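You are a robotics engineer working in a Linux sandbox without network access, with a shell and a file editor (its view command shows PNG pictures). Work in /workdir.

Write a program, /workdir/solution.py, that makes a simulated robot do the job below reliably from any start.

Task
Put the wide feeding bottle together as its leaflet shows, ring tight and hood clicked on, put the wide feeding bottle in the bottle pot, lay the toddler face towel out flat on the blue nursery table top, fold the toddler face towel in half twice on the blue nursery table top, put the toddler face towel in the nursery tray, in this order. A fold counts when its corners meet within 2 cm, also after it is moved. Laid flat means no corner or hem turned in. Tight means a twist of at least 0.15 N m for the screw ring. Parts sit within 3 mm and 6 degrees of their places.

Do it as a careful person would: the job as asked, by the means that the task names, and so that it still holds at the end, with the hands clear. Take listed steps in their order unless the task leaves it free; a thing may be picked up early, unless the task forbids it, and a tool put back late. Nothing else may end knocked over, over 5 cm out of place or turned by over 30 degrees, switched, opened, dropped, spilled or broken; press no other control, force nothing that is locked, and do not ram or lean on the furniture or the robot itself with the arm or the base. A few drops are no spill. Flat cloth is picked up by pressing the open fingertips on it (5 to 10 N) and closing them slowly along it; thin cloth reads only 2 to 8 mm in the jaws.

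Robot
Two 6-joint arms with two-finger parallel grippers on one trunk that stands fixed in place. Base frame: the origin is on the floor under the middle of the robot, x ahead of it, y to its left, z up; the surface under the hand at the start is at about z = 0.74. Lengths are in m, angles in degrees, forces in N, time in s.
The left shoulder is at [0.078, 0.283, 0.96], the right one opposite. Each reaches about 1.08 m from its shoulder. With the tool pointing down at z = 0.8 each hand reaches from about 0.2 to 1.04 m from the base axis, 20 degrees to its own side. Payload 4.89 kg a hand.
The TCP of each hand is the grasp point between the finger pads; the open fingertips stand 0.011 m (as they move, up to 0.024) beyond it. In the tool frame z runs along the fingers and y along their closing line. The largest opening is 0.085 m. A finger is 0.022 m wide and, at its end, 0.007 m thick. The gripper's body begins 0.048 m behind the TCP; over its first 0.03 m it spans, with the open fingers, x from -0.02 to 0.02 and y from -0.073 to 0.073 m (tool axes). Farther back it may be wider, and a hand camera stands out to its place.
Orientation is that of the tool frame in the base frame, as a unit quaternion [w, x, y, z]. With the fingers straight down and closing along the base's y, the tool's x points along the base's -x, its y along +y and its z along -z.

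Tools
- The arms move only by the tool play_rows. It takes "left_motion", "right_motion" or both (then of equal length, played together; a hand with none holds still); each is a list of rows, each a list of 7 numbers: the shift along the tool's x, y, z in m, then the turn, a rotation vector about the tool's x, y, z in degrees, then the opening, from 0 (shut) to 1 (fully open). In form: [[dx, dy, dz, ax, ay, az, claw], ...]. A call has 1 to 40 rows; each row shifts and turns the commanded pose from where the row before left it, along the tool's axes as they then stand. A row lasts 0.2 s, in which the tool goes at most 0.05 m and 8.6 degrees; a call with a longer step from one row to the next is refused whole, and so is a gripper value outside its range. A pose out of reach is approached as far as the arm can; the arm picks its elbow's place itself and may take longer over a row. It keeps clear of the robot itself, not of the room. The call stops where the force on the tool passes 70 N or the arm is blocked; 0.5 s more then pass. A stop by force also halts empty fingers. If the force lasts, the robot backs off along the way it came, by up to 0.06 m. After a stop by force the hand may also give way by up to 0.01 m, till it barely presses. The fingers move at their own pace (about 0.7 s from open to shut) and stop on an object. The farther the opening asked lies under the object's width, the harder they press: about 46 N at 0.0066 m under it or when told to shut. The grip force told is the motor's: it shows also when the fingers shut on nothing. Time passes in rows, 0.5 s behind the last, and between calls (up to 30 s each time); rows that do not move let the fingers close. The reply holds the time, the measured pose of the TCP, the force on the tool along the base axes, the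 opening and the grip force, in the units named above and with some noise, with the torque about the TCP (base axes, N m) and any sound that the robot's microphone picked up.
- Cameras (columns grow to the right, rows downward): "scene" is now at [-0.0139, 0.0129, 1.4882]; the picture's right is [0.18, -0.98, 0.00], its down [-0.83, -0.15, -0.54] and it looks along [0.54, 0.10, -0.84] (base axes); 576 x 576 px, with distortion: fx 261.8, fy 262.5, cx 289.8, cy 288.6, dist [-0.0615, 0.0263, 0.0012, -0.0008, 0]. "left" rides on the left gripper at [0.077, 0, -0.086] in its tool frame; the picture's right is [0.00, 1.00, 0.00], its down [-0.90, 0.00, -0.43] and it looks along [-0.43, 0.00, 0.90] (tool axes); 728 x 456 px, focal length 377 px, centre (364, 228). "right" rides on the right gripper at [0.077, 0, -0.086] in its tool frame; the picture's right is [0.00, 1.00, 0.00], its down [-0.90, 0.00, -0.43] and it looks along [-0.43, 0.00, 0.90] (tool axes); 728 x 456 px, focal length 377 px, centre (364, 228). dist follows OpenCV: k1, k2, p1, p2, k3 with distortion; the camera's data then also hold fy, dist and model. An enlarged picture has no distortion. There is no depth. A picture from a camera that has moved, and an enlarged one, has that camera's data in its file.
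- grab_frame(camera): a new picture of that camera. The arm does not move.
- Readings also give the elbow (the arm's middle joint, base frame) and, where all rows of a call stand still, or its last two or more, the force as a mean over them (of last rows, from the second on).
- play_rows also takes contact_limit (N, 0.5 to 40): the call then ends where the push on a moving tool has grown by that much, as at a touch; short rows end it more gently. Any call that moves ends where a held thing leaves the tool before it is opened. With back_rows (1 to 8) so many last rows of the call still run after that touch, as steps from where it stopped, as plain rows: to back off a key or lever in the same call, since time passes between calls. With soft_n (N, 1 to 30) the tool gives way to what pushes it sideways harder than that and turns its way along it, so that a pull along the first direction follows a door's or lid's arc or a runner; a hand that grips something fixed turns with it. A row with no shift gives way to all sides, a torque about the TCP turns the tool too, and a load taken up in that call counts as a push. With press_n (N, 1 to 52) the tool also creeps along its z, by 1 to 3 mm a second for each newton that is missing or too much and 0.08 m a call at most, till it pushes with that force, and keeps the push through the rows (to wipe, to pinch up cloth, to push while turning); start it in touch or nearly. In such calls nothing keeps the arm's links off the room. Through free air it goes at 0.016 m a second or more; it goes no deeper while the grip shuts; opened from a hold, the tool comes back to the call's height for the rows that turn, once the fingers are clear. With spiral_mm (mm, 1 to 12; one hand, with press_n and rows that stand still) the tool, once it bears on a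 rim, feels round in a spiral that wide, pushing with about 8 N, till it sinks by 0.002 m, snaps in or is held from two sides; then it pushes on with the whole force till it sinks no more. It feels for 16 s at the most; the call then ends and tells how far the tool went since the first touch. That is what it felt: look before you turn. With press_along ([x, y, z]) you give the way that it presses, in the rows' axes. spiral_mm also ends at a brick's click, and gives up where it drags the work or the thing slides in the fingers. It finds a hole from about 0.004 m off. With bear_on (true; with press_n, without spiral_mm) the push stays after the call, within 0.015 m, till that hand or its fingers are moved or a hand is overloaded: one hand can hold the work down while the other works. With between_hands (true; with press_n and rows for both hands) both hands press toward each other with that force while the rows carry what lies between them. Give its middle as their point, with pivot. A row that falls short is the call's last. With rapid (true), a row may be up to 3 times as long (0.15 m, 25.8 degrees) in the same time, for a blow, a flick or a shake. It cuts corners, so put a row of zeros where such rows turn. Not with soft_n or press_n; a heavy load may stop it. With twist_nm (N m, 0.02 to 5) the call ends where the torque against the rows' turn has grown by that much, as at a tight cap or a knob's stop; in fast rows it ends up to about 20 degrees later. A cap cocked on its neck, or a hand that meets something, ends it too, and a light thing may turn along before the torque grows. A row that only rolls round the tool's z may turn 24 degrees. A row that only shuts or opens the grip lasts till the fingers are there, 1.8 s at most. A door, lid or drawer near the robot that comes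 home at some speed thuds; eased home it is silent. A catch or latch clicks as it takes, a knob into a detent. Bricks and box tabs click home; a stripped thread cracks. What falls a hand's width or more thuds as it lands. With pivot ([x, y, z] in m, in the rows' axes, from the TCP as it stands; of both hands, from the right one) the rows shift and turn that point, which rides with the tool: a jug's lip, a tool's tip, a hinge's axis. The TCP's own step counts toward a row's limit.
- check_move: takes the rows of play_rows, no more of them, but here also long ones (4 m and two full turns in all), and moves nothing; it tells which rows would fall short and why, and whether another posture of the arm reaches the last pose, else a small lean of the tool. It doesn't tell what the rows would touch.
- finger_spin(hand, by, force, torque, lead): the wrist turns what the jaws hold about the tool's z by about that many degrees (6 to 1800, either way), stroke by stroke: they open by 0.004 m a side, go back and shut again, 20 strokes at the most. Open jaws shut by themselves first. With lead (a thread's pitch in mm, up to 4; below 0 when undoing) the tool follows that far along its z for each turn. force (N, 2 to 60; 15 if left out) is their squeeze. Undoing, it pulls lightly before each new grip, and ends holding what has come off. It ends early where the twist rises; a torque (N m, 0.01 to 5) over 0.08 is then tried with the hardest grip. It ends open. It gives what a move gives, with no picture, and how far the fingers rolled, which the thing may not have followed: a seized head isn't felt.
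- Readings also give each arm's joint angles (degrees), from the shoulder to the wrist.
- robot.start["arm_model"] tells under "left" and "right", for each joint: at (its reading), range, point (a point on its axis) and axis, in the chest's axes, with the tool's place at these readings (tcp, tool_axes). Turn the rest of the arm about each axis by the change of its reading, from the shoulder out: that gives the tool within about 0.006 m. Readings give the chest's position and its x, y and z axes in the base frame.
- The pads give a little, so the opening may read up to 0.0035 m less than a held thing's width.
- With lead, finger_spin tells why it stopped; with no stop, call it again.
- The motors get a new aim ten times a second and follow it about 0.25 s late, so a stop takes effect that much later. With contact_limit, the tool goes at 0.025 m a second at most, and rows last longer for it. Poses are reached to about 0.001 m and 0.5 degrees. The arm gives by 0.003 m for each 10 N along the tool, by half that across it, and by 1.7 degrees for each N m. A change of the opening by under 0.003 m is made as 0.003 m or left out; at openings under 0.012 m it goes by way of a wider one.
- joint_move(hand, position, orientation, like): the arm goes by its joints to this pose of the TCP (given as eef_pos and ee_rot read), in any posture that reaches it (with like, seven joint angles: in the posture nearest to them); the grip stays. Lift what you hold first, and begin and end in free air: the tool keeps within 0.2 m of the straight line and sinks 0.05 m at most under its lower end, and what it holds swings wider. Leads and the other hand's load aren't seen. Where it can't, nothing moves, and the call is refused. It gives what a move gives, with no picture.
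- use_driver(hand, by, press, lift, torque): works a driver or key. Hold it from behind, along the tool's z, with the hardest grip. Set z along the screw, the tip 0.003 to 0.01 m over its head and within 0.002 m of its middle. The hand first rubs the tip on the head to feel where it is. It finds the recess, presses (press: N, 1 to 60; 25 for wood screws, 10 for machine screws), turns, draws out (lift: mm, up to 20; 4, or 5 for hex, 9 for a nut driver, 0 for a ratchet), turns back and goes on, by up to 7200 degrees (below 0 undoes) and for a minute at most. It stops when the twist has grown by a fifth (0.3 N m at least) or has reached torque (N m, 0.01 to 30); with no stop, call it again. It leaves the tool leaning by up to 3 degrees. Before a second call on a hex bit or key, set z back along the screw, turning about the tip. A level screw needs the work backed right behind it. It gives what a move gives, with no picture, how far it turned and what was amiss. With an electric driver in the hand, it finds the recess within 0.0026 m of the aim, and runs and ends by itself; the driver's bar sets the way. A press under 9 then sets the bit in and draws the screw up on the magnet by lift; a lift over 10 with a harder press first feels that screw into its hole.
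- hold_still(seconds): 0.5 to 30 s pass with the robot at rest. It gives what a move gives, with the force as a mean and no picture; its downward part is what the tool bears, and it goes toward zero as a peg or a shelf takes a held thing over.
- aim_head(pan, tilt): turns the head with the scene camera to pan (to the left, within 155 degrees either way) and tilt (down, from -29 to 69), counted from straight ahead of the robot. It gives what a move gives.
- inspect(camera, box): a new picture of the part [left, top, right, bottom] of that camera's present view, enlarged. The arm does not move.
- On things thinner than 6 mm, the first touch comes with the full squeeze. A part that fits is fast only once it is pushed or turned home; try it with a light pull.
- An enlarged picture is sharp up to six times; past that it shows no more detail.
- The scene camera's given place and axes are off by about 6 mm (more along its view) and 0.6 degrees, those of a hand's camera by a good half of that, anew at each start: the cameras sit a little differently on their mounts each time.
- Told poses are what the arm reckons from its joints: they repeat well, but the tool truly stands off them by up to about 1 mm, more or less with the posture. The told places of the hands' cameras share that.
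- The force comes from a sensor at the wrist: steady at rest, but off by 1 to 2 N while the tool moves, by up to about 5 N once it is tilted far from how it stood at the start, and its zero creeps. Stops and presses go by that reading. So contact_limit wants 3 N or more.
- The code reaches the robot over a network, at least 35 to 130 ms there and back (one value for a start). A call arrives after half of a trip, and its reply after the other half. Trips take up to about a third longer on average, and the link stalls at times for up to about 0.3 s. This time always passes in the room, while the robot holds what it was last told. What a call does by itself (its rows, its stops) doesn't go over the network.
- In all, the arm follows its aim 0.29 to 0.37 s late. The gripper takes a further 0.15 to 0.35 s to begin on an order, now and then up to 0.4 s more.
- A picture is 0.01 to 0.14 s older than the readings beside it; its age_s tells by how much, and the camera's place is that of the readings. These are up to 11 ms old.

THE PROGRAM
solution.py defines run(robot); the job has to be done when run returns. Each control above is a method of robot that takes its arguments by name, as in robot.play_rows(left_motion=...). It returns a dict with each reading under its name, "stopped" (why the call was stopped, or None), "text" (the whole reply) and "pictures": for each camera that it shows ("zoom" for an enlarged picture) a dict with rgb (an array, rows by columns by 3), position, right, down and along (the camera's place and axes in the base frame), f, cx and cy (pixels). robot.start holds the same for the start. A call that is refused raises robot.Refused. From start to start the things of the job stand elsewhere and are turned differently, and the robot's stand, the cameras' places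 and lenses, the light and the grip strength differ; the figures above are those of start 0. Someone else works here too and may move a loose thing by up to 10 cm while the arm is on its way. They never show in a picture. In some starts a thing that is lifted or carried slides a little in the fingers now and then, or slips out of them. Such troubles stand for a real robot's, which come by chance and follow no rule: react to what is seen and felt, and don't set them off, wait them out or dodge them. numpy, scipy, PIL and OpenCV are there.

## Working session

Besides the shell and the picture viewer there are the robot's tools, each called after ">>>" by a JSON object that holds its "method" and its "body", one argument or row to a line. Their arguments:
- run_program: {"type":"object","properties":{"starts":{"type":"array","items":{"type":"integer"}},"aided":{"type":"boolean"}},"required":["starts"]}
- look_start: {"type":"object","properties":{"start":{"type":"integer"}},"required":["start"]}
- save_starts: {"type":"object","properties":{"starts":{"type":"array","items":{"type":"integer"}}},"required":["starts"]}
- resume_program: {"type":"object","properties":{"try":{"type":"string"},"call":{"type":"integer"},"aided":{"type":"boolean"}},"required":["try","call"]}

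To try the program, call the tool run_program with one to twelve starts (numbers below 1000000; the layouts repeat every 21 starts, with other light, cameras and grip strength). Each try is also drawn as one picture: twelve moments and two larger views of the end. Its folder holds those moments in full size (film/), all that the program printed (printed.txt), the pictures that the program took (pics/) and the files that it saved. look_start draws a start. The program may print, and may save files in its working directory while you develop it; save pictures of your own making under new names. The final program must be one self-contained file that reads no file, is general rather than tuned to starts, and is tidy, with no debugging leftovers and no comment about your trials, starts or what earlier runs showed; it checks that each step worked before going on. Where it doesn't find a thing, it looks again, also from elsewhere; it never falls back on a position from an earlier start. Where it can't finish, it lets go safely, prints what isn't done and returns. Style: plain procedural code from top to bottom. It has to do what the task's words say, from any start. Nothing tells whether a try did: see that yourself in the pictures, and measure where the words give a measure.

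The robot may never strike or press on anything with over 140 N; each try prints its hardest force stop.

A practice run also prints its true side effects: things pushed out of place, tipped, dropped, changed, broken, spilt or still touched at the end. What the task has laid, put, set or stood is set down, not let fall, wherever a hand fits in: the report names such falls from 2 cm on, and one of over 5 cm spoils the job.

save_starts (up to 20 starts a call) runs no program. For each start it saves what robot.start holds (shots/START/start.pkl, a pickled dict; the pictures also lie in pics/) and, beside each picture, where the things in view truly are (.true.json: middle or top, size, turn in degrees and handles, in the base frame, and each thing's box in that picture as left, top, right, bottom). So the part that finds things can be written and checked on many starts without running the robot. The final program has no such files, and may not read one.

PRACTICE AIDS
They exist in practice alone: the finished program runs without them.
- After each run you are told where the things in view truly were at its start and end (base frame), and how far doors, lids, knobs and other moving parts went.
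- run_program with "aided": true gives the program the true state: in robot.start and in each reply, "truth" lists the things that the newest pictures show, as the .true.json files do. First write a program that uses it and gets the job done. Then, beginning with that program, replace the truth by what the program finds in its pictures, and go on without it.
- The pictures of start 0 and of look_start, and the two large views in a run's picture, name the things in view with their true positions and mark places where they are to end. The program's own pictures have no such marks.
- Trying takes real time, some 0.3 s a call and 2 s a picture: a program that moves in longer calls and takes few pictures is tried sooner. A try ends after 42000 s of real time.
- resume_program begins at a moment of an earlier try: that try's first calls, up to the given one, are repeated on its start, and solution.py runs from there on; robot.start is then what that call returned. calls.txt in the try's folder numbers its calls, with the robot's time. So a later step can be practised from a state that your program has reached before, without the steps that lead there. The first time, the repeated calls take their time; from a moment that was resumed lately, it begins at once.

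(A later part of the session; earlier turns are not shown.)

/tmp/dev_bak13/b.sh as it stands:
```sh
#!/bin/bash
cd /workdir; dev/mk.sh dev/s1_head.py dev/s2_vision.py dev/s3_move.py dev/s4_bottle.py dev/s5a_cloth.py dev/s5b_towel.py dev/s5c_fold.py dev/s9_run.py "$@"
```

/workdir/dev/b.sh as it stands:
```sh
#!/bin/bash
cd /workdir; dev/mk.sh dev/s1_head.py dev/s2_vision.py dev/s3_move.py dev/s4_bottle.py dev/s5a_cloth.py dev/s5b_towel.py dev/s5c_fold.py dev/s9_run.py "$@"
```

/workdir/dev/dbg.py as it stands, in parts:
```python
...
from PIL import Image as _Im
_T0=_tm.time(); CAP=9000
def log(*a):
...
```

```bash
cd /workdir; cat dev/s5c_fold.py dev/s9_run.py dev/x5.py
```

```text
# ---------------------------------------------------------------- folding the towel

def fold_gauge(robot, hand, way, inset):
    """Measures an unfinished fold from the hand that holds it about that far in from the side hem. Gives the corner
    that it heads for and how far behind the hand the crease lies, or None if the corner isn't there."""
    view = hand_view(robot, hand, half=0.18, z=CLOTH)
    points, outward = grid((0, 0), 0.18, 0.001)[view['cloth'] > 0], -heading(AIM[hand][3])
    points = points[points @ outward < np.linalg.norm(inset) + 0.035]
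    if np.sum(points @ way > 0.025) < 200:
        return None
    side = np.sort(points[points @ way > 0.025] @ outward)[-30]
    band = np.sort(points[np.abs(points @ outward - side + 0.018) < 0.018] @ way)
    return tcp(hand)[:2] + band[-10] * way + side * outward, -band[10]


def swing_over(robot, stays, insets, way, length, low, still_to_go):
    """Folds the pinched hem over, in an arc flat enough to leave the rest where it lies, down to the height low. Each
    hand keeps its inset to the side of the corner that stays, and goes the last bit by sight: still_to_go tells how
    far, from the hand and its distances to that corner and to the crease. Gives where those corners lie, or None if it went amiss."""
    starts, high = {hand: tcp(hand)[:2] for hand in stays}, low + 0.15 * length - 0.01
    ends = {hand: stays[hand] + insets[hand] - (0.04 + 0.14 * length) * way for hand in stays}
    play(robot, [{hand: to(start + part * (ends[hand] - start), z, step=0.018) for hand, start in starts.items()}
                 for part, z in ((0.15, low + 0.01), (0.45, high), (0.65, high), (1, low), (1, low))])
    for _ in range(6):
        seen = {hand: fold_gauge(robot, hand, way, insets[hand]) for hand in stays}
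        if None in seen.values() or not all(map(has_cloth, stays)):
            return None
        stays = {hand: corner for hand, (corner, _) in seen.items()}
        offs = {hand: stays[hand] + insets[hand] - tcp(hand)[:2] for hand in stays}
        aheads = {hand: still_to_go(hand, offs[hand] @ way, crease) for hand, (_, crease) in seen.items()}
        held_back = min(0, *aheads.values()) / 2
        shifts = {hand: way * np.clip(min(aheads[hand] + held_back, off @ way - 0.03), 0, 0.018)
                  + across(way) * (off @ across(way)) for hand, off in offs.items()}
        longest = max(map(np.linalg.norm, shifts.values()))
        if longest > 0.06:
            return None
        play(robot, [{hand: to(AIM[hand][:2] + shift, step=0.008) for hand, shift in shifts.items()},
                     {hand: to() for hand in stays}])
        if longest < 0.004:
            break
    return stays


def stacked_corners(robot, hand, place, way, layers):
    """Looks at the corners that lie stacked at a place. Gives the topmost one and the two that stand out most, from
    that place: along the way, and toward the side of the hand's camera."""
    axes = np.array([way, across(way) * np.sign(across(way) @ -heading(AIM[hand][3]))])
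    view = hand_view(robot, hand, place, 0.12, TABLE + 0.005 * layers)
    spots = grid((-0.01, -0.01), 0.045, 0.001)
    top, every = (spots[sample(view, seen['cloth'], place + spots @ axes) > 0]
                  for seen in (top_layer(view, place + grid((-0.048, -0.048), 0.012, 0.002) @ axes), view))
    if min(len(top), len(every)) < 200:
        return -0.06 * np.eye(3, 2)
    return np.array([top[np.argmax(top.sum(1))], *every[np.argmax(every @ heading([20, 70]).T, axis=0)]])


def spread_of(corners):
    return np.linalg.norm(corners - corners[:, None], axis=-1).max()


def folded_box(robot, depth, width, layers):
    """The corners, in the order of box_of, if the towel lies as a tidy oblong of about that size; else None."""
    outline, area = look_at_towel(robot, CLOTH + 0.0025 * layers)
    box = box_of(outline)
    sides = np.linalg.norm(box[[2, 1]] - box[0], axis=1)
    return box if np.abs(sides - 0.008 - (depth, width)).max() < 0.025 and area > 0.83 * sides.prod() else None


def fold_lengthwise(robot, tips):
    """Folds the flat towel with both hands, its far hem onto the near one, till the crease lies halfway. The upper
    layer is put down a little to the right, since the second fold will push its left end out. Gives, for the left end
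    and the right, how far the upper corner will then lie off the lower one (to the right, to the front), or None."""
    stays, moves = tips.reshape(2, 2, 2)
    hem, way = unit(stays[1] - stays[0]), unit((stays - moves).sum(0))
    hover(robot, hem_grips(moves, way)[0])
    seen = [corner_below(robot, hand, tip) for hand, tip in zip(HANDS, moves)]
    if None in seen:
        return None
    lower = None
    grips = hem_grips(np.array([outermost(corner, way) for corner in seen]), way)[0]
    if pinch(robot, grips, TABLE + 0.033) and max(map(jaws, HANDS)) < 0.0055:
        insets = {hand: ((INSET - 0.003) * SIDE[hand] + PUSHED_OUT / 2 - 0.001) * hem for hand in HANDS}
        lower = swing_over(robot, dict(zip(HANDS, stays)), insets, way, TOWEL[0], TABLE + 0.061,
                           lambda hand, corner, crease: 1.6 * (corner + crease - TO_CREASE[hand]))
        play(robot, [{hand: to(AIM[hand][:2] + 0.008 * way, lean=lean_toward(hand, way, 25)) for hand in HANDS},
                     {hand: to(z=TABLE + 0.043, step=0.01) for hand in HANDS}])
    let_go(robot, HANDS, 0.075)
    if not lower:
        return None
    left, right = (stacked_corners(robot, hand, lower[hand], way, 2)[:, ::-1] for hand in HANDS)
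    under = left[2] if left[2, 0] > left[0, 0] + 0.006 else 0
    return np.array([left[0] - under + (PUSHED_OUT, 0), right[0]])


def fold_across(robot, offsets):
    """Folds the left end of the strip onto its right end, with one hand that takes both layers. Gives how far apart
    the four corners then lie, from what shows of them and the offsets that the first fold left."""
    for attempt in range(4):
        box = folded_box(robot, TOWEL[0] / 2, TOWEL[1], 2)
        if box is None:
            break
        tips, creases = box.reshape(2, 2, 2)
        way, inset = unit(tips[1] - tips[0]), 0.45 * (creases - tips).mean(0)
        hand = 'left' if reach('left', tips[1] + inset) < max(0.85, reach('right', tips[0] + inset)) else 'right'
        grip = edge_grip(tips[0] + inset, way, bearing(inset), 6 + attempt, 0.05, 0.07)
        can_grip(hand, grip)
        hover(robot, {hand: grip}, 0.83)
        seen = corner_below(robot, hand, tips[0])
        if seen is None:
            continue
        for key in ('start', 'end'):
            grip[key] = grip[key] + outermost(seen, way) - tips[0]
        if pinch(robot, {hand: grip}, TABLE + 0.036) and jaws(hand) > 0.0058:
            inset = (tcp(hand)[:2] - outermost(seen, way)) @ across(way) + np.diff(np.abs(offsets[:, 1]))[0] / 2
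            lower = swing_over(robot, {hand: tips[1]}, {hand: inset * across(way)}, way, TOWEL[1], TABLE + 0.072,
                               lambda hand, corner, crease: corner - 0.062)
            go(robot, hand, to(z=TABLE + 0.052, step=0.01))
            let_go(robot, [hand])
            if not lower:
                break
            shown, bottom = stacked_corners(robot, hand, lower[hand], way, 4), -np.maximum(offsets[1], 0) - (0.004, 0)
            return spread_of(np.array([*shown, shown[0] + offsets[0], bottom, bottom + offsets[1]]))
        let_go(robot, [hand], grip['gap'])
    return np.inf


def lay_folded(robot, length, middle, yaw):
    """Lifts the folded towel by its last fold and lays it on the tray's floor, loose ends first. The hand leans back
    as far as makes up for how the layers shift on each other in the bend. A thin pinch leaves the lowest layer more
    slack, which stays behind where it first touches, so the hand then draws the towel less far."""
    back, hang, floor, lean = heading(yaw + 90), length - 0.03, TABLE + 0.004, 28 * np.sign(AIM['right'][5])
    end = middle + back * (length / 2 - 0.046)
    start = end - back * (hang + np.interp(jaws('right'), (0.0132, 0.015), (0.009, 0.017)))
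    high = TABLE + hang + 0.08
    if 'pot' in PLACE and gap_to('pot', np.linspace(AIM['right'][:2], start, 20)).min() < 0.09:
        high = TABLE + hang + height_of('bottle') + 0.03
    go(robot, 'right', to(AIM['right'][:2] - heading(AIM['right'][3] + 90) * hang / 2, TABLE + hang, step=0.015),
       to(z=high, step=0.03), to(start, high, yaw, lean=lean, step=0.03), to(), to(), to(z=floor + hang + 0.006, step=0.015),
       to(start + 0.03 * back, floor + hang - 0.019, lean=lean, step=0.015), to(end, floor + 0.046, lean=lean, step=0.015), to())
    kept = has_cloth('right')
    let_go(robot, ['right'], 0.04)
    return kept


def grip_folded(robot):
    """Pinches all the layers at the last fold. Gives the folded towel's length, or None."""
    for _ in range(3):
        box = folded_box(robot, TOWEL[0] / 2, TOWEL[1] / 2, 4)
        if box is None:
            return None
        left, right = box[::2].mean(0), box[1::2].mean(0)
        grip = edge_grip(left, unit(right - left), bearing(across(right - left)), 10, 0.06, FULLY_OPEN)
        hover(robot, {'right': grip}, 0.83)
        if pinch(robot, {'right': grip}, TABLE + 0.04) and jaws('right') > 0.0085:
            return np.linalg.norm(right - left)
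        let_go(robot, ['right'], FULLY_OPEN)
    return None


def put_in_tray(robot):
    """Lays the folded towel in the tray. Gives how far apart its corners lie there."""
    length, yaw = grip_folded(robot), (PLACE['tray'][2] + 45) % 90 - 45
    if length is None or not lay_folded(robot, length, PLACE['tray'][:2], yaw):
        return np.inf
    box = folded_box(robot, TOWEL[0] / 2 + 0.006, TOWEL[1] / 2, 6)
    if box is None or gap_to('tray', box).max() > 0.012:
        return np.inf
    way = unit(box[1] - box[0])
    travel(robot, 'right', box[1] + 0.03 * across(way), bearing(across(way)))
    return spread_of(stacked_corners(robot, 'right', box[1], way, 5)) - 0.002


def do_towel(robot):
    """Spreads, folds and trays the towel, and starts over as soon as its corners do not meet."""
    for attempt, limit in enumerate(LIMITS):
        offsets = fold_lengthwise(robot, spread_towel(robot, attempt > 0))
        while offsets is None:
            offsets = fold_lengthwise(robot, spread_towel(robot, True))
        if np.linalg.norm(offsets, axis=1).max() < limit:
            on_table = fold_across(robot, offsets)
            in_tray = put_in_tray(robot) if on_table < limit else np.inf
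            if in_tray < limit:
                return max(on_table, in_tray)
    raise GiveUp('the towel is not folded in the tray')


# ---------------------------------------------------------------- the job

def begin(robot):
    READING.update(robot.start)
    for hand in HANDS:
        AIM[hand] = measured_pose(hand, [0, 0, 0, 0, 0, 0, FULLY_OPEN])
        SCENE[hand] = camera_shift(robot.start['pictures'][hand], hand)
    SCENE['offset'] = np.zeros(2)
    survey(robot)


def let_go_safely(robot):
    """Lowers whatever the hands hold till it rests, and opens them."""
    for hand in HANDS:
        if AIM[hand][6] < 0.001:
            low = TABLE + (HELD[hand][1] - 0.005 if hand in HELD else 0.04)
            go(robot, hand, to(AIM[hand][:2]), to(z=low, step=0.005), contact_limit=4)
            release(robot, hand, FULLY_OPEN)


def run(robot):
    to_do = ['putting the bottle together', 'standing it in the pot', 'spreading, folding and traying the towel']
    try:
        begin(robot)
        assemble_bottle(robot)
        del to_do[0]
        way = put_in_pot(robot)
        to_do = to_do[1:] + ['sliding the pot back'] * bool(way)
        spread = do_towel(robot)
        del to_do[0]
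        if spread > MEET:
            print(f'Not done well: the corners of the folded towel lie {100 * spread:.1f} cm apart.')
        if way:
            return_pot(robot, way)
    except (GiveUp, robot.Refused) as trouble:
        print(f'Stopped: {trouble}. Not done: {"; ".join(to_do)}.')
        let_go_safely(robot)
    park(robot)
def experiment(robot):
    _stages()
    begin(robot); way=None
    try:
        assemble_bottle(robot); way=put_in_pot(robot); log('BOTTLE DONE')
    except GiveUp as e:
        log('GIVEUP',e); print('GIVEUP',e); let_go_safely(robot)
    try:
        do_towel(robot); log('TOWEL DONE')
    except GiveUp as e:
        log('GIVEUP',e); print('GIVEUP',e); let_go_safely(robot)
    if way: return_pot(robot,way)
    park(robot); shot(robot)
```

```bash
cd /workdir; cat dev/s4_bottle.py
```

```text
# ---------------------------------------------------------------- the bottle

def room_at(xy, z, yaw, gap, but=()):
    """The least distance between a hand that points down and the things on the table."""
    discs = [((0, side * across), radius, over) for side in (-1, 1) for across, radius, over in
             ((gap / 2 + 0.004, 0.012, -0.022), (gap / 2 + 0.016, 0.017, 0.012), (0.053, 0.022, 0.043))]
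    discs += [((0, 0), 0.045, 0.07), ((-0.077, 0), 0.04, 0.055)]
    room = 1.0
    for offset, radius, over in discs:
        centre, height = xy + turned(offset, yaw), z + over - TABLE
        for name in PLACE:
            heap = 0.03 * (name == 'basket' and 'bottle' not in MOUNTED)
            if name not in but and height < height_of(name) + heap + 0.004:
                outside = gap_to(name, centre)
                spare = {'leaflet': LEAFLET_LEAN * height, 'pot': 0.011 * (height > 0.065),
                         'tray': max(0, -2 * outside - 0.005)}
                room = min(room, outside + spare.get(name, 0) - radius)
    return room


def grip_yaws(hand, name):
    """Two yaws at right angles between which the hand can roll round a part; the second is None without the room."""
    yaws = np.arange(-120, 121, 15)
    part = PARTS[name]
    rooms = np.array([room_at(PLACE[name][:2], TABLE + part['hold'], yaw, part['wide'], [name]) for yaw in yaws])
    sweeps = np.array([rooms[first:first + 7].min() for first in range(len(yaws) - 6)])
    best = np.argmax(np.minimum(sweeps, 0.012) - 2e-5 * np.abs(yaws[:-6]))
    if sweeps[best] > 0.004 and hand == 'right':
        return yaws[best], yaws[best + 6]
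    return yaws[np.argmax(np.minimum(rooms, 0.015) - 2e-5 * np.abs(yaws))], None


def free_spot(name, hand, near):
    """A place on the table, in reach of this hand and the right one, with room all round for the hand."""
    spots = grid(SCENE['middle'], 0.35, 0.01).reshape(-1, 2)
    spots = spots[(inside_table(spots) > 0.07) & (np.maximum(reach(hand, spots), reach('right', spots)) < 0.8)
                  & (reach('right', spots) > 0.36)]
    if 'leaflet' in PLACE:
        spots = spots[(PLACE['leaflet'][:2] - spots) @ heading(PLACE['leaflet'][2]) > 0.07]
    if len(spots) == 0:
        raise GiveUp('no part of the table top is in reach')
    room = np.zeros(len(spots))
    for other in PLACE:
        if other != name:
            tall = other == 'bottle' or name == 'bottle' and other in PARTS
            room = np.minimum(room, gap_to(other, spots) - (0.135 if tall else 0.085))
    return spots[np.argmax(room - 0.02 * np.linalg.norm(spots - near, axis=1))]


def holds(hand):
    least, most = PARTS[HELD[hand][0]]['reads']
    return least < jaws(hand) < most


def lose(robot, hand):
    """Forgets a part that is no longer properly in the jaws."""
    PLACE.pop(HELD.pop(hand)[0], None)
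    go(robot, hand, to(gap=0.06))


def release(robot, hand, gap):
    HELD.pop(hand, None)
    go(robot, hand, to(gap=gap), to(z=AIM[hand][2] + 0.03, step=0.015), to(z=max(TRAVEL, AIM[hand][2] + 0.03)))


def carry(robot, hand, xy, yaw, over):
    """Takes the held part to a place, its foot at least that high over the table. Tells if it is still held."""
    start = AIM[hand][:2]
    way = start + np.linspace(0, 1, 30)[:, None] * (xy - start)
    passed = [height_of(name) + SLIDE + 0.005 for name in PLACE if name != 'leaflet' and gap_to(name, way).min() < 0.11]
    z = TABLE + HELD[hand][1] + max([over] + passed)
    park(robot, [other for other in HANDS if other != hand])
    rise = [to(z=min(z, AIM[hand][2] + 0.015), step=0.008), to(z=z, step=0.035)] if AIM[hand][2] < z else []
    stopped = go(robot, hand, *rise, to(xy, z, yaw, step=0.04), to())
    if stopped and holds(hand):
        stopped = go(robot, hand, to(z=z), to(xy, z, yaw), to())
    if stopped or not holds(hand):
        lose(robot, hand)
    return hand in HELD


def set_down(robot, hand):
    """Stands the held part on a free spot of the table."""
    name, hold = HELD[hand]
    spot = free_spot(name, hand, AIM[hand][:2])
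    if carry(robot, hand, spot, 0, SLIDE + 0.01):
        go(robot, hand, to(z=TABLE + hold + SLIDE))
        go(robot, hand, to(z=TABLE + hold - 0.004, step=0.004), contact_limit=4)
        PLACE[name] = np.r_[tcp(hand)[:2], 0]
        release(robot, hand, FULLY_OPEN if name == 'sleeve' else 0.07)


def close_on(robot, name, centred):
    """Finds a standing part and shuts a hand on it; with centred, from two sides in turn, which puts it on the
    hand's axis. Gives the hand and, if the part was centred, its place."""
    part = PARTS[name]
    hold = TABLE + part['hold'] + (0.004 if name == 'bottle' and 'teat' in MOUNTED else 0)
    for _ in range(6):
        if name not in PLACE:
            search(robot, name)
        expected = PLACE[name][:2].copy()
        hand = 'right' if reach('right', expected) < max(0.85, reach('left', expected)) else 'left'
        travel(robot, hand, expected, grip_yaws(hand, name)[0], part['wide'], TRAVEL + 0.02 * (name == 'bottle'))
        if not glance(robot, hand, name):
            del PLACE[name]
            continue
        xy = PLACE[name][:2]
        if np.linalg.norm(xy - expected) > 0.045:
            continue
        first, second = grip_yaws(hand, name)
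        go(robot, hand, to(xy, yaw=first), to(z=max(hold + 0.02, 0.825, TABLE + height_of(name) + 0.025)))
        if go(robot, hand, to(z=hold, step=0.005), contact_limit=6):
            continue
        if find_near(hand_view(robot, hand, xy, 0.3), name, xy, 0.003)[0] < 0.2:
            continue
        line_up(robot, hand, tcp(hand)[:2], hold)
        place = None
        if centred and second is not None:
            go(robot, hand, to(gap=part['snug']))
            before, across = tcp(hand)[:2], heading(first + 90)
            go(robot, hand, to(gap=part['wide']), to(yaw=second, turn=23), to(), to(gap=0))
            place = tcp(hand)[:2] + across * ((before - tcp(hand)[:2]) @ across)
        else:
            go(robot, hand, to(gap=0))
        HELD[hand] = (name, tcp(hand)[2] - TABLE)
        if holds(hand):
            del PLACE[name]
            return hand, place
        release(robot, hand, part['wide'])
    raise GiveUp(f'the {name} could not be gripped')


def fetch(robot, name):
    """Takes a part centred in the right hand, first moving it to where that can be done. Gives its place."""
    for _ in range(4):
        hand, place = close_on(robot, name, True)
        if place is not None:
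            return place
        set_down(robot, hand)
    raise GiveUp(f'there is no room to centre the {name}')


def centre_bottle(robot):
    """Finds the bottle's axis by the fingers, which also lines up what lies on its neck."""
    PLACE['bottle'] = np.r_[fetch(robot, 'bottle'), 0]
    SCENE['axis'], SCENE['yaw'] = PLACE['bottle'][:2].copy(), AIM['right'][3]
    release(robot, 'right', PARTS['bottle']['wide'])


def stand_bottle_clear(robot):
    """Moves the bottle to where the hand can get at each of the other parts without touching it."""
    if 'bottle' not in PLACE:
        search(robot, 'bottle')
    crowded = any(name not in PLACE or gap_to(name, PLACE['bottle'][:2]) < 0.125 for name in PARTS if name != 'bottle')
    if crowded or reach('right', PLACE['bottle']) > 0.8:
        set_down(robot, close_on(robot, 'bottle', False)[0])
    centre_bottle(robot)


def bring_over_bottle(robot, name):
    """Fetches a part and holds it just over the bottle, on its axis, with the hand turned as it was when it found
    that axis. Gives the hand's place for that, or None."""
    place, yaw = fetch(robot, name), SCENE['yaw']
    off = turned(place - tcp('right')[:2], yaw - AIM['right'][3])
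    if 'bottle' not in PLACE or np.linalg.norm(PLACE['bottle'][:2] - SCENE['axis']) > 0.012:
        set_down(robot, 'right')
        centre_bottle(robot)
        return None
    target = SCENE['axis'] - off
    if not carry(robot, 'right', target, yaw, 0):
        return None
    if find_near(hand_view(robot, 'right'), 'bottle', SCENE['axis'], 0.003)[0] < 0.15:
        set_down(robot, 'right')
        search(robot, 'bottle')
        centre_bottle(robot)
        return None
    line_up(robot, 'right', target)
    return target


def over_seat(name):
    """How far the foot of the part in the right hand is over its seat."""
    return tcp('right')[2] - HELD['right'][1] - TABLE - PARTS[name]['seat']


def rock(robot):
    """Rocks the held part round on its foot under a light push, so that a rim under it guides it to the middle."""
    xy = AIM['right'][:2]
    leans = [to(xy, tilt=tilt, lean=lean) for tilt, lean in 5 * heading(np.arange(0, 721, 45))]
    go(robot, 'right', *leans, to(xy), to(), press_n=5, pivot=[0, 0, float(HELD['right'][1])])


def lower_to_seat(robot, name, target, clear, slack):
    """Lowers the held part by touch from that far over its seat; where it lands on a rim, it rocks it and then tries
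    close by."""
    seat = TABLE + PARTS[name]['seat'] + HELD['right'][1]
    go(robot, 'right', to(z=seat + clear, step=0.005), contact_limit=4)
    for shift in [np.zeros(2), *(0.0012 * heading(np.arange(0, 360, 90))), *(0.0022 * heading(np.arange(45, 360, 90)))]:
        line_up(robot, 'right', target + shift)
        touched = go(robot, 'right', to(z=seat - 0.007, step=0.003), contact_limit=4)
        if not touched or not holds('right'):
            return False
        before = 1.0
        while slack < over_seat(name) < before - 0.0015:
            before = over_seat(name)
            rock(robot)
        if over_seat(name) < slack:
            return True
        go(robot, 'right', to(z=tcp('right')[2] + 0.003), to(), to())
    return False


def seen_on_bottle(robot, name):
    view = hand_view(robot, 'right')
    fit, xy = find_near(view, name, SCENE['axis'], 0.009, PARTS[name]['seat'])
    return fit > 0.35 and np.linalg.norm(xy - SCENE['axis']) < 0.009


def note_mounted(name):
    MOUNTED.append(name)
    PLACE.pop(name, None)
    LOOKS['bottle'].update(LOOKS[name])
    ROUND['bottle'] += [(height + PARTS[name]['seat'], radius) for height, radius in ROUND[name]]


def take_back(robot):
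    """After a part did not go on: puts it down again, if it is still held, and finds the bottle's axis anew."""
    if 'right' in HELD:
        go(robot, 'right', to(z=TABLE + HELD['right'][1] + height_of('bottle') + SLIDE, step=0.015))
        set_down(robot, 'right')
    centre_bottle(robot)


def level_sleeve(robot):
    """Squeezes a sleeve level that has stuck askew on the bottle's shoulder, so that it slides on down."""
    fit, xy = find_near(hand_view(robot, 'right'), 'sleeve', SCENE['axis'], 0.03, 0.068)
    if fit > 0.35:
        go(robot, 'right', to(xy, yaw=SCENE['yaw'], gap=FULLY_OPEN), to(z=0.875))
        go(robot, 'right', to(z=0.828, step=0.005), contact_limit=4)
        go(robot, 'right', to(gap=0.05), to(gap=0.08), to(yaw=SCENE['yaw'] - 90, turn=23), to(), to(gap=0.05))
        PLACE['bottle'][:2] = xy
        release(robot, 'right', 0.08)


def mount_sleeve(robot):
    """The soft sleeve is held squashed, so the jaws let it round out as it passes the neck and then the body."""
    for _ in range(4):
        if bring_over_bottle(robot, 'sleeve') is None:
            continue
        hold = TABLE + HELD['right'][1]
        if go(robot, 'right', to(z=hold + 0.107, step=0.005), contact_limit=3):
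            take_back(robot)
            continue
        easing = [to(gap=gap) for gap in (0.033, 0.038, 0.042, 0.046)]
        go(robot, 'right', *easing, to(z=hold + 0.082, step=0.005), contact_limit=4)
        if jaws('right') < 0.055 or go(robot, 'right', to(z=0.81, step=0.005), contact_limit=4):
            z, yaw = AIM['right'][2:4]
            easing = [to(z=z - 0.003 * row, yaw=yaw - 8 * row, gap=0.047 + 0.003 * row) for row in range(1, 5)]
            go(robot, 'right', *easing, contact_limit=4)
        release(robot, 'right', 0.075)
        LOOKS['bottle'].update(LOOKS['sleeve'])
        if not seen_on_bottle(robot, 'sleeve'):
            level_sleeve(robot)
            centre_bottle(robot)
        if seen_on_bottle(robot, 'sleeve'):
            return note_mounted('sleeve')
        PLACE.pop('sleeve', None)
    raise GiveUp('the sleeve did not slide down the bottle')


def mount_on_neck(robot, name):
    for _ in range(4):
        target = bring_over_bottle(robot, name)
        if target is None:
            continue
        if lower_to_seat(robot, name, target, 0.018, 0.007 if name == 'teat' else 0.004):
            release(robot, 'right', 0.055)
            if seen_on_bottle(robot, name):
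                return note_mounted(name)
        take_back(robot)
    raise GiveUp(f'the {name} did not go onto the bottle')


def start_ring(robot):
    """Puts the ring over the teat and turns it onto the thread until it lifts the bottle. Gives how far it turned."""
    for _ in range(4):
        target = bring_over_bottle(robot, 'ring')
        if target is None:
            continue
        for _ in range(3):
            if not lower_to_seat(robot, 'ring', target, 0.02, 0.003):
                break
            go(robot, 'right', to(yaw=max(SCENE['yaw'] - 200, -130), turn=20), press_n=8)
            foot = tcp('right')[2]
            before = find_near(hand_view(robot, 'right'), 'sleeve', SCENE['axis'], 0.006, 0.011)[1]
            go(robot, 'right', to(z=foot + 0.02, step=0.007), to())
            after = find_near(hand_view(robot, 'right'), 'sleeve', SCENE['axis'], 0.012, 0.031)[1]
            if holds('right') and np.linalg.norm(after - before) < 0.004:
                HELD['right'] = ('ring', foot - TABLE)
                del PLACE['bottle']
                return SCENE['yaw'] - AIM['right'][3]
            go(robot, 'right', to(yaw=SCENE['yaw'], turn=23))
        take_back(robot)
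    raise GiveUp('the ring did not take the thread')


def turn_ring(robot, degrees):
    """Screws the ring on by that much, or off if below 0, stroke by stroke. Gives how far it went before it stuck."""
    done = 0.0
    while abs(degrees - done) > 1:
        stroke = np.clip(degrees - done, -330, 280)
        first = 150 if stroke > 0 else 190 + stroke
        go(robot, 'right', to(gap=0.062), to(yaw=first, turn=23), to(), to(gap=0))
        end = to(z=AIM['right'][2] - PITCH * stroke / 360, yaw=first - stroke, turn=12 if stroke > 0 else 20)
        stuck = go(robot, 'right', end, **{'twist_nm': 0.25} if stroke > 0 else {})
        done += first - AIM['right'][3]
        if stuck:
            break
    return done


def reseat_ring(robot, turns):
    """Unscrews a ring that has jammed, stirs the teat and the vent to the middle with it and starts it anew."""
    turn_ring(robot, -turns - 50)
    xy, z = AIM['right'][:2], AIM['right'][2]
    stirring = [to(xy + 0.003 * heading(angle)) for angle in range(0, 721, 45)]
    go(robot, 'right', to(z=z + 0.0025), to(), *stirring, to(xy), to(z=z - 0.0015), to())
    go(robot, 'right', to(), to(yaw=AIM['right'][3] - 90, turn=15), press_n=4)
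    return 90


def tighten_ring(robot, turns):
    """The left hand takes the bottle's body from the side, in the air, and the right hand screws the ring home. A ring
    that sticks long before the end of its thread has jammed on a vent that lies askew."""
    hold = HELD['right'][1]
    body, yaw, tilt = np.array([0.55, -0.05, 0.98]), -75, -80
    along = tool_axes([0, 0, 0, yaw, tilt, 0])[:, 2]
    near, far = body - 0.07 * along, body - 0.15 * along + [0, 0, 0.04]
    top = body[2] + hold - 0.062
    go(robot, 'right', to(z=top, step=0.035), to(body, step=0.04))
    if not holds('right'):
        raise GiveUp('the bottle slipped out of the hand')
    go(robot, 'left', to(far, far[2], yaw, FULLY_OPEN, tilt, step=0.08, turn=18), to(), rapid=True)
    go(robot, 'left', to(near, near[2], tilt=tilt), to(body, body[2], tilt=tilt, step=0.02), to(), to(gap=0))
    gripped, tight = 0.044 < jaws('left') < 0.06, False
    for attempt in range(6 * gripped):
        if attempt:
            turns = reseat_ring(robot, turns if turns < 1.4 * THREAD else 0)
        turns += turn_ring(robot, 1.5 * THREAD - turns)
        tight = 0.8 * THREAD < turns < 1.4 * THREAD and holds('right')
        if tight:
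            break
    hold -= top - tcp('right')[2]
    HELD['right'] = ('ring', hold)
    go(robot, 'left', to(gap=FULLY_OPEN), to(near, near[2], tilt=tilt, step=0.025), to(far, far[2], tilt=tilt))
    park(robot, ['left'])
    go(robot, 'right', to(SCENE['axis'], yaw=0), to(z=TABLE + hold + SLIDE, step=0.04))
    go(robot, 'right', to(z=TABLE + hold - 0.015, step=0.004), contact_limit=4)
    SCENE['axis'] = tcp('right')[:2]
    PLACE['bottle'] = np.r_[SCENE['axis'], 0]
    release(robot, 'right', 0.07)
    if not tight:
        raise GiveUp('the ring did not come tight')
    PARTS['ring']['seat'] -= PITCH * THREAD / 360
    PARTS['bottle'].update(hold=0.118, wide=0.070, snug=0.046, reads=PARTS['ring']['reads'])
    if not seen_on_bottle(robot, 'ring'):
        raise GiveUp('the bottle does not stand where it was put')
    note_mounted('ring')


def mount_hood(robot):
    for _ in range(4):
        target = bring_over_bottle(robot, 'hood')
        if target is None:
            continue
        if lower_to_seat(robot, 'hood', target, 0.02, 0.006):
            for force in (35, 45, 52):
                heard = READING['text']
                go(robot, 'right', *[to()] * 4, press_n=force)
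                if any(sound in heard + READING['text'] for sound in ('snap', 'click')):
                    note_mounted('hood')
                    HELD['right'] = ('hood', tcp('right')[2] - TABLE)
                    go(robot, 'right', to(z=tcp('right')[2] + 0.002))
                    del PLACE['bottle']
                    return
        take_back(robot)
    raise GiveUp('the hood did not click on')


def way_aside():
    """A way along the table's front edge that takes the pot off the towel's patch, or None if it is off it."""
    pot = PLACE.pop('pot')
    middle = towel_place()[0]
    PLACE['pot'], pot = pot, pot[:2].copy()
    forward = heading(SCENE['edge'][2])
    front = pot - forward * (inside_table(pot) - 0.042)
    best = (abs((pot - middle) @ across(forward)) + 0.02, None)
    for shift in np.arange(-0.45, 0.45, 0.01) if best[0] < 0.335 else ():
        spot = front + shift * across(forward)
        passed = np.r_[np.linspace(pot, front, 10)[1:], np.linspace(front, spot, 30)]
        aside = min(abs((spot - middle) @ across(forward)), 0.35) - 0.02 * abs(shift) - 0.005 * (shift > 0)
        free = all(gap_to(name, passed).min() > 0.04 for name in OBLONG if name in PLACE)
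        if free and aside > best[0] and 0.26 < reach('right', spot) < 0.84:
            best = (aside, [pot, front, spot])
    return best[1]


def slide_pot(robot, way):
    """Draws the pot along a way by the bottle, which the right hand holds in it."""
    z, beyond = tcp('right')[2], way[-1] + 0.005 * unit(way[-1] - way[-2])
    go(robot, 'right', to(z=z + 0.003), *[to(spot, step=0.012) for spot in (*way[1:-1], beyond, way[-1])], to())
    go(robot, 'right', to(z=z - 0.004, step=0.003), contact_limit=4)
    PLACE['pot'][:2] = way[-1]


def lower_into_pot(robot, xy):
    """Lowers the bottle by touch; if it sticks on the pot's wall, it stirs the pot to the middle and goes on. Tells if
    the bottle is down."""
    table = TABLE + HELD['right'][1]
    go(robot, 'right', to(xy, step=0.03), to())
    touched = go(robot, 'right', to(z=table - 0.008, step=0.005), contact_limit=4)
    if touched and 0.011 < tcp('right')[2] - table < 0.053:
        stirring = [to(xy + 0.006 * heading(angle)) for angle in range(0, 406, 45)]
        go(robot, 'right', to(z=tcp('right')[2] + 0.004), *stirring, to(xy), to())
        touched = go(robot, 'right', to(z=table - 0.008, step=0.005), contact_limit=4)
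    return touched and tcp('right')[2] < table + SLIDE


def put_in_pot(robot):
    """Stands the bottle in the pot, and slides that aside if it is in the towel's way. Gives the way that it went."""
    for shift in [np.zeros(2), *(0.005 * heading([0, 90, 270, 180])), np.zeros(2)]:
        if 'pot' not in PLACE:
            search(robot, 'pot')
        pot = PLACE['pot'][:2]
        if not carry(robot, 'right', pot + (0.05, 0), 0, 0.075):
            raise GiveUp('the bottle slipped out of the hand')
        if not glance(robot, 'right', 'pot'):
            del PLACE['pot']
            continue
        pot = PLACE['pot'][:2] + shift
        if lower_into_pot(robot, pot) and find_near(hand_view(robot, 'right'), 'pot', pot, 0.006)[0] > 0.25:
            PLACE.pop('bottle', None)
            way = way_aside()
            if way:
                slide_pot(robot, way)
            release(robot, 'right', 0.075)
            MOUNTED.append('bottle')
            return way
    raise GiveUp('the bottle did not go into the pot')


def return_pot(robot, way):
    """Slides the pot back to where it stood."""
    for _ in range(5):
        if 'pot' not in PLACE:
            search(robot, 'pot')
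        travel(robot, 'right', PLACE['pot'][:2], 0, 0.08, 0.98)
        if not glance(robot, 'right', 'pot'):
            del PLACE['pot']
            continue
        pot = PLACE['pot'][:2].copy()
        if np.linalg.norm(pot - way[0]) < 0.02:
            return
        go(robot, 'right', to(pot), to(z=0.935))
        if not go(robot, 'right', to(z=TABLE + 0.142, step=0.005), contact_limit=4):
            go(robot, 'right', to(gap=0))
            HELD['right'] = ('hood', 0.142)
            if holds('right'):
                slide_pot(robot, way[::-1] if np.linalg.norm(pot - way[0]) > 0.06 else [pot, way[0]])
        release(robot, 'right', 0.08)
    raise GiveUp('the pot is not back in its place')


def assemble_bottle(robot):
    stand_bottle_clear(robot)
    mount_sleeve(robot)
    centre_bottle(robot)
    mount_on_neck(robot, 'vent')
    mount_on_neck(robot, 'teat')
    centre_bottle(robot)
    tighten_ring(robot, start_ring(robot))
    mount_hood(robot)
```

```bash
cd /workdir; sed -i 's/CAP=9000/CAP=10800/' dev/dbg.py; dev/b.sh dev/dbg.py dev/x5.py; python3 dev/mock.py 3 2>&1 | tail -3; rm -rf /tmp/dev_bak14; cp -r dev /tmp/dev_bak14; df -h /workdir | tail -1; du -sh runs
```

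```text
3 done 363 calls 825 s ['sleeve', 'vent', 'teat', 'ring', 'hood']
/dev/vda        252G   11G   71G  14% /
7.2G	runs
```

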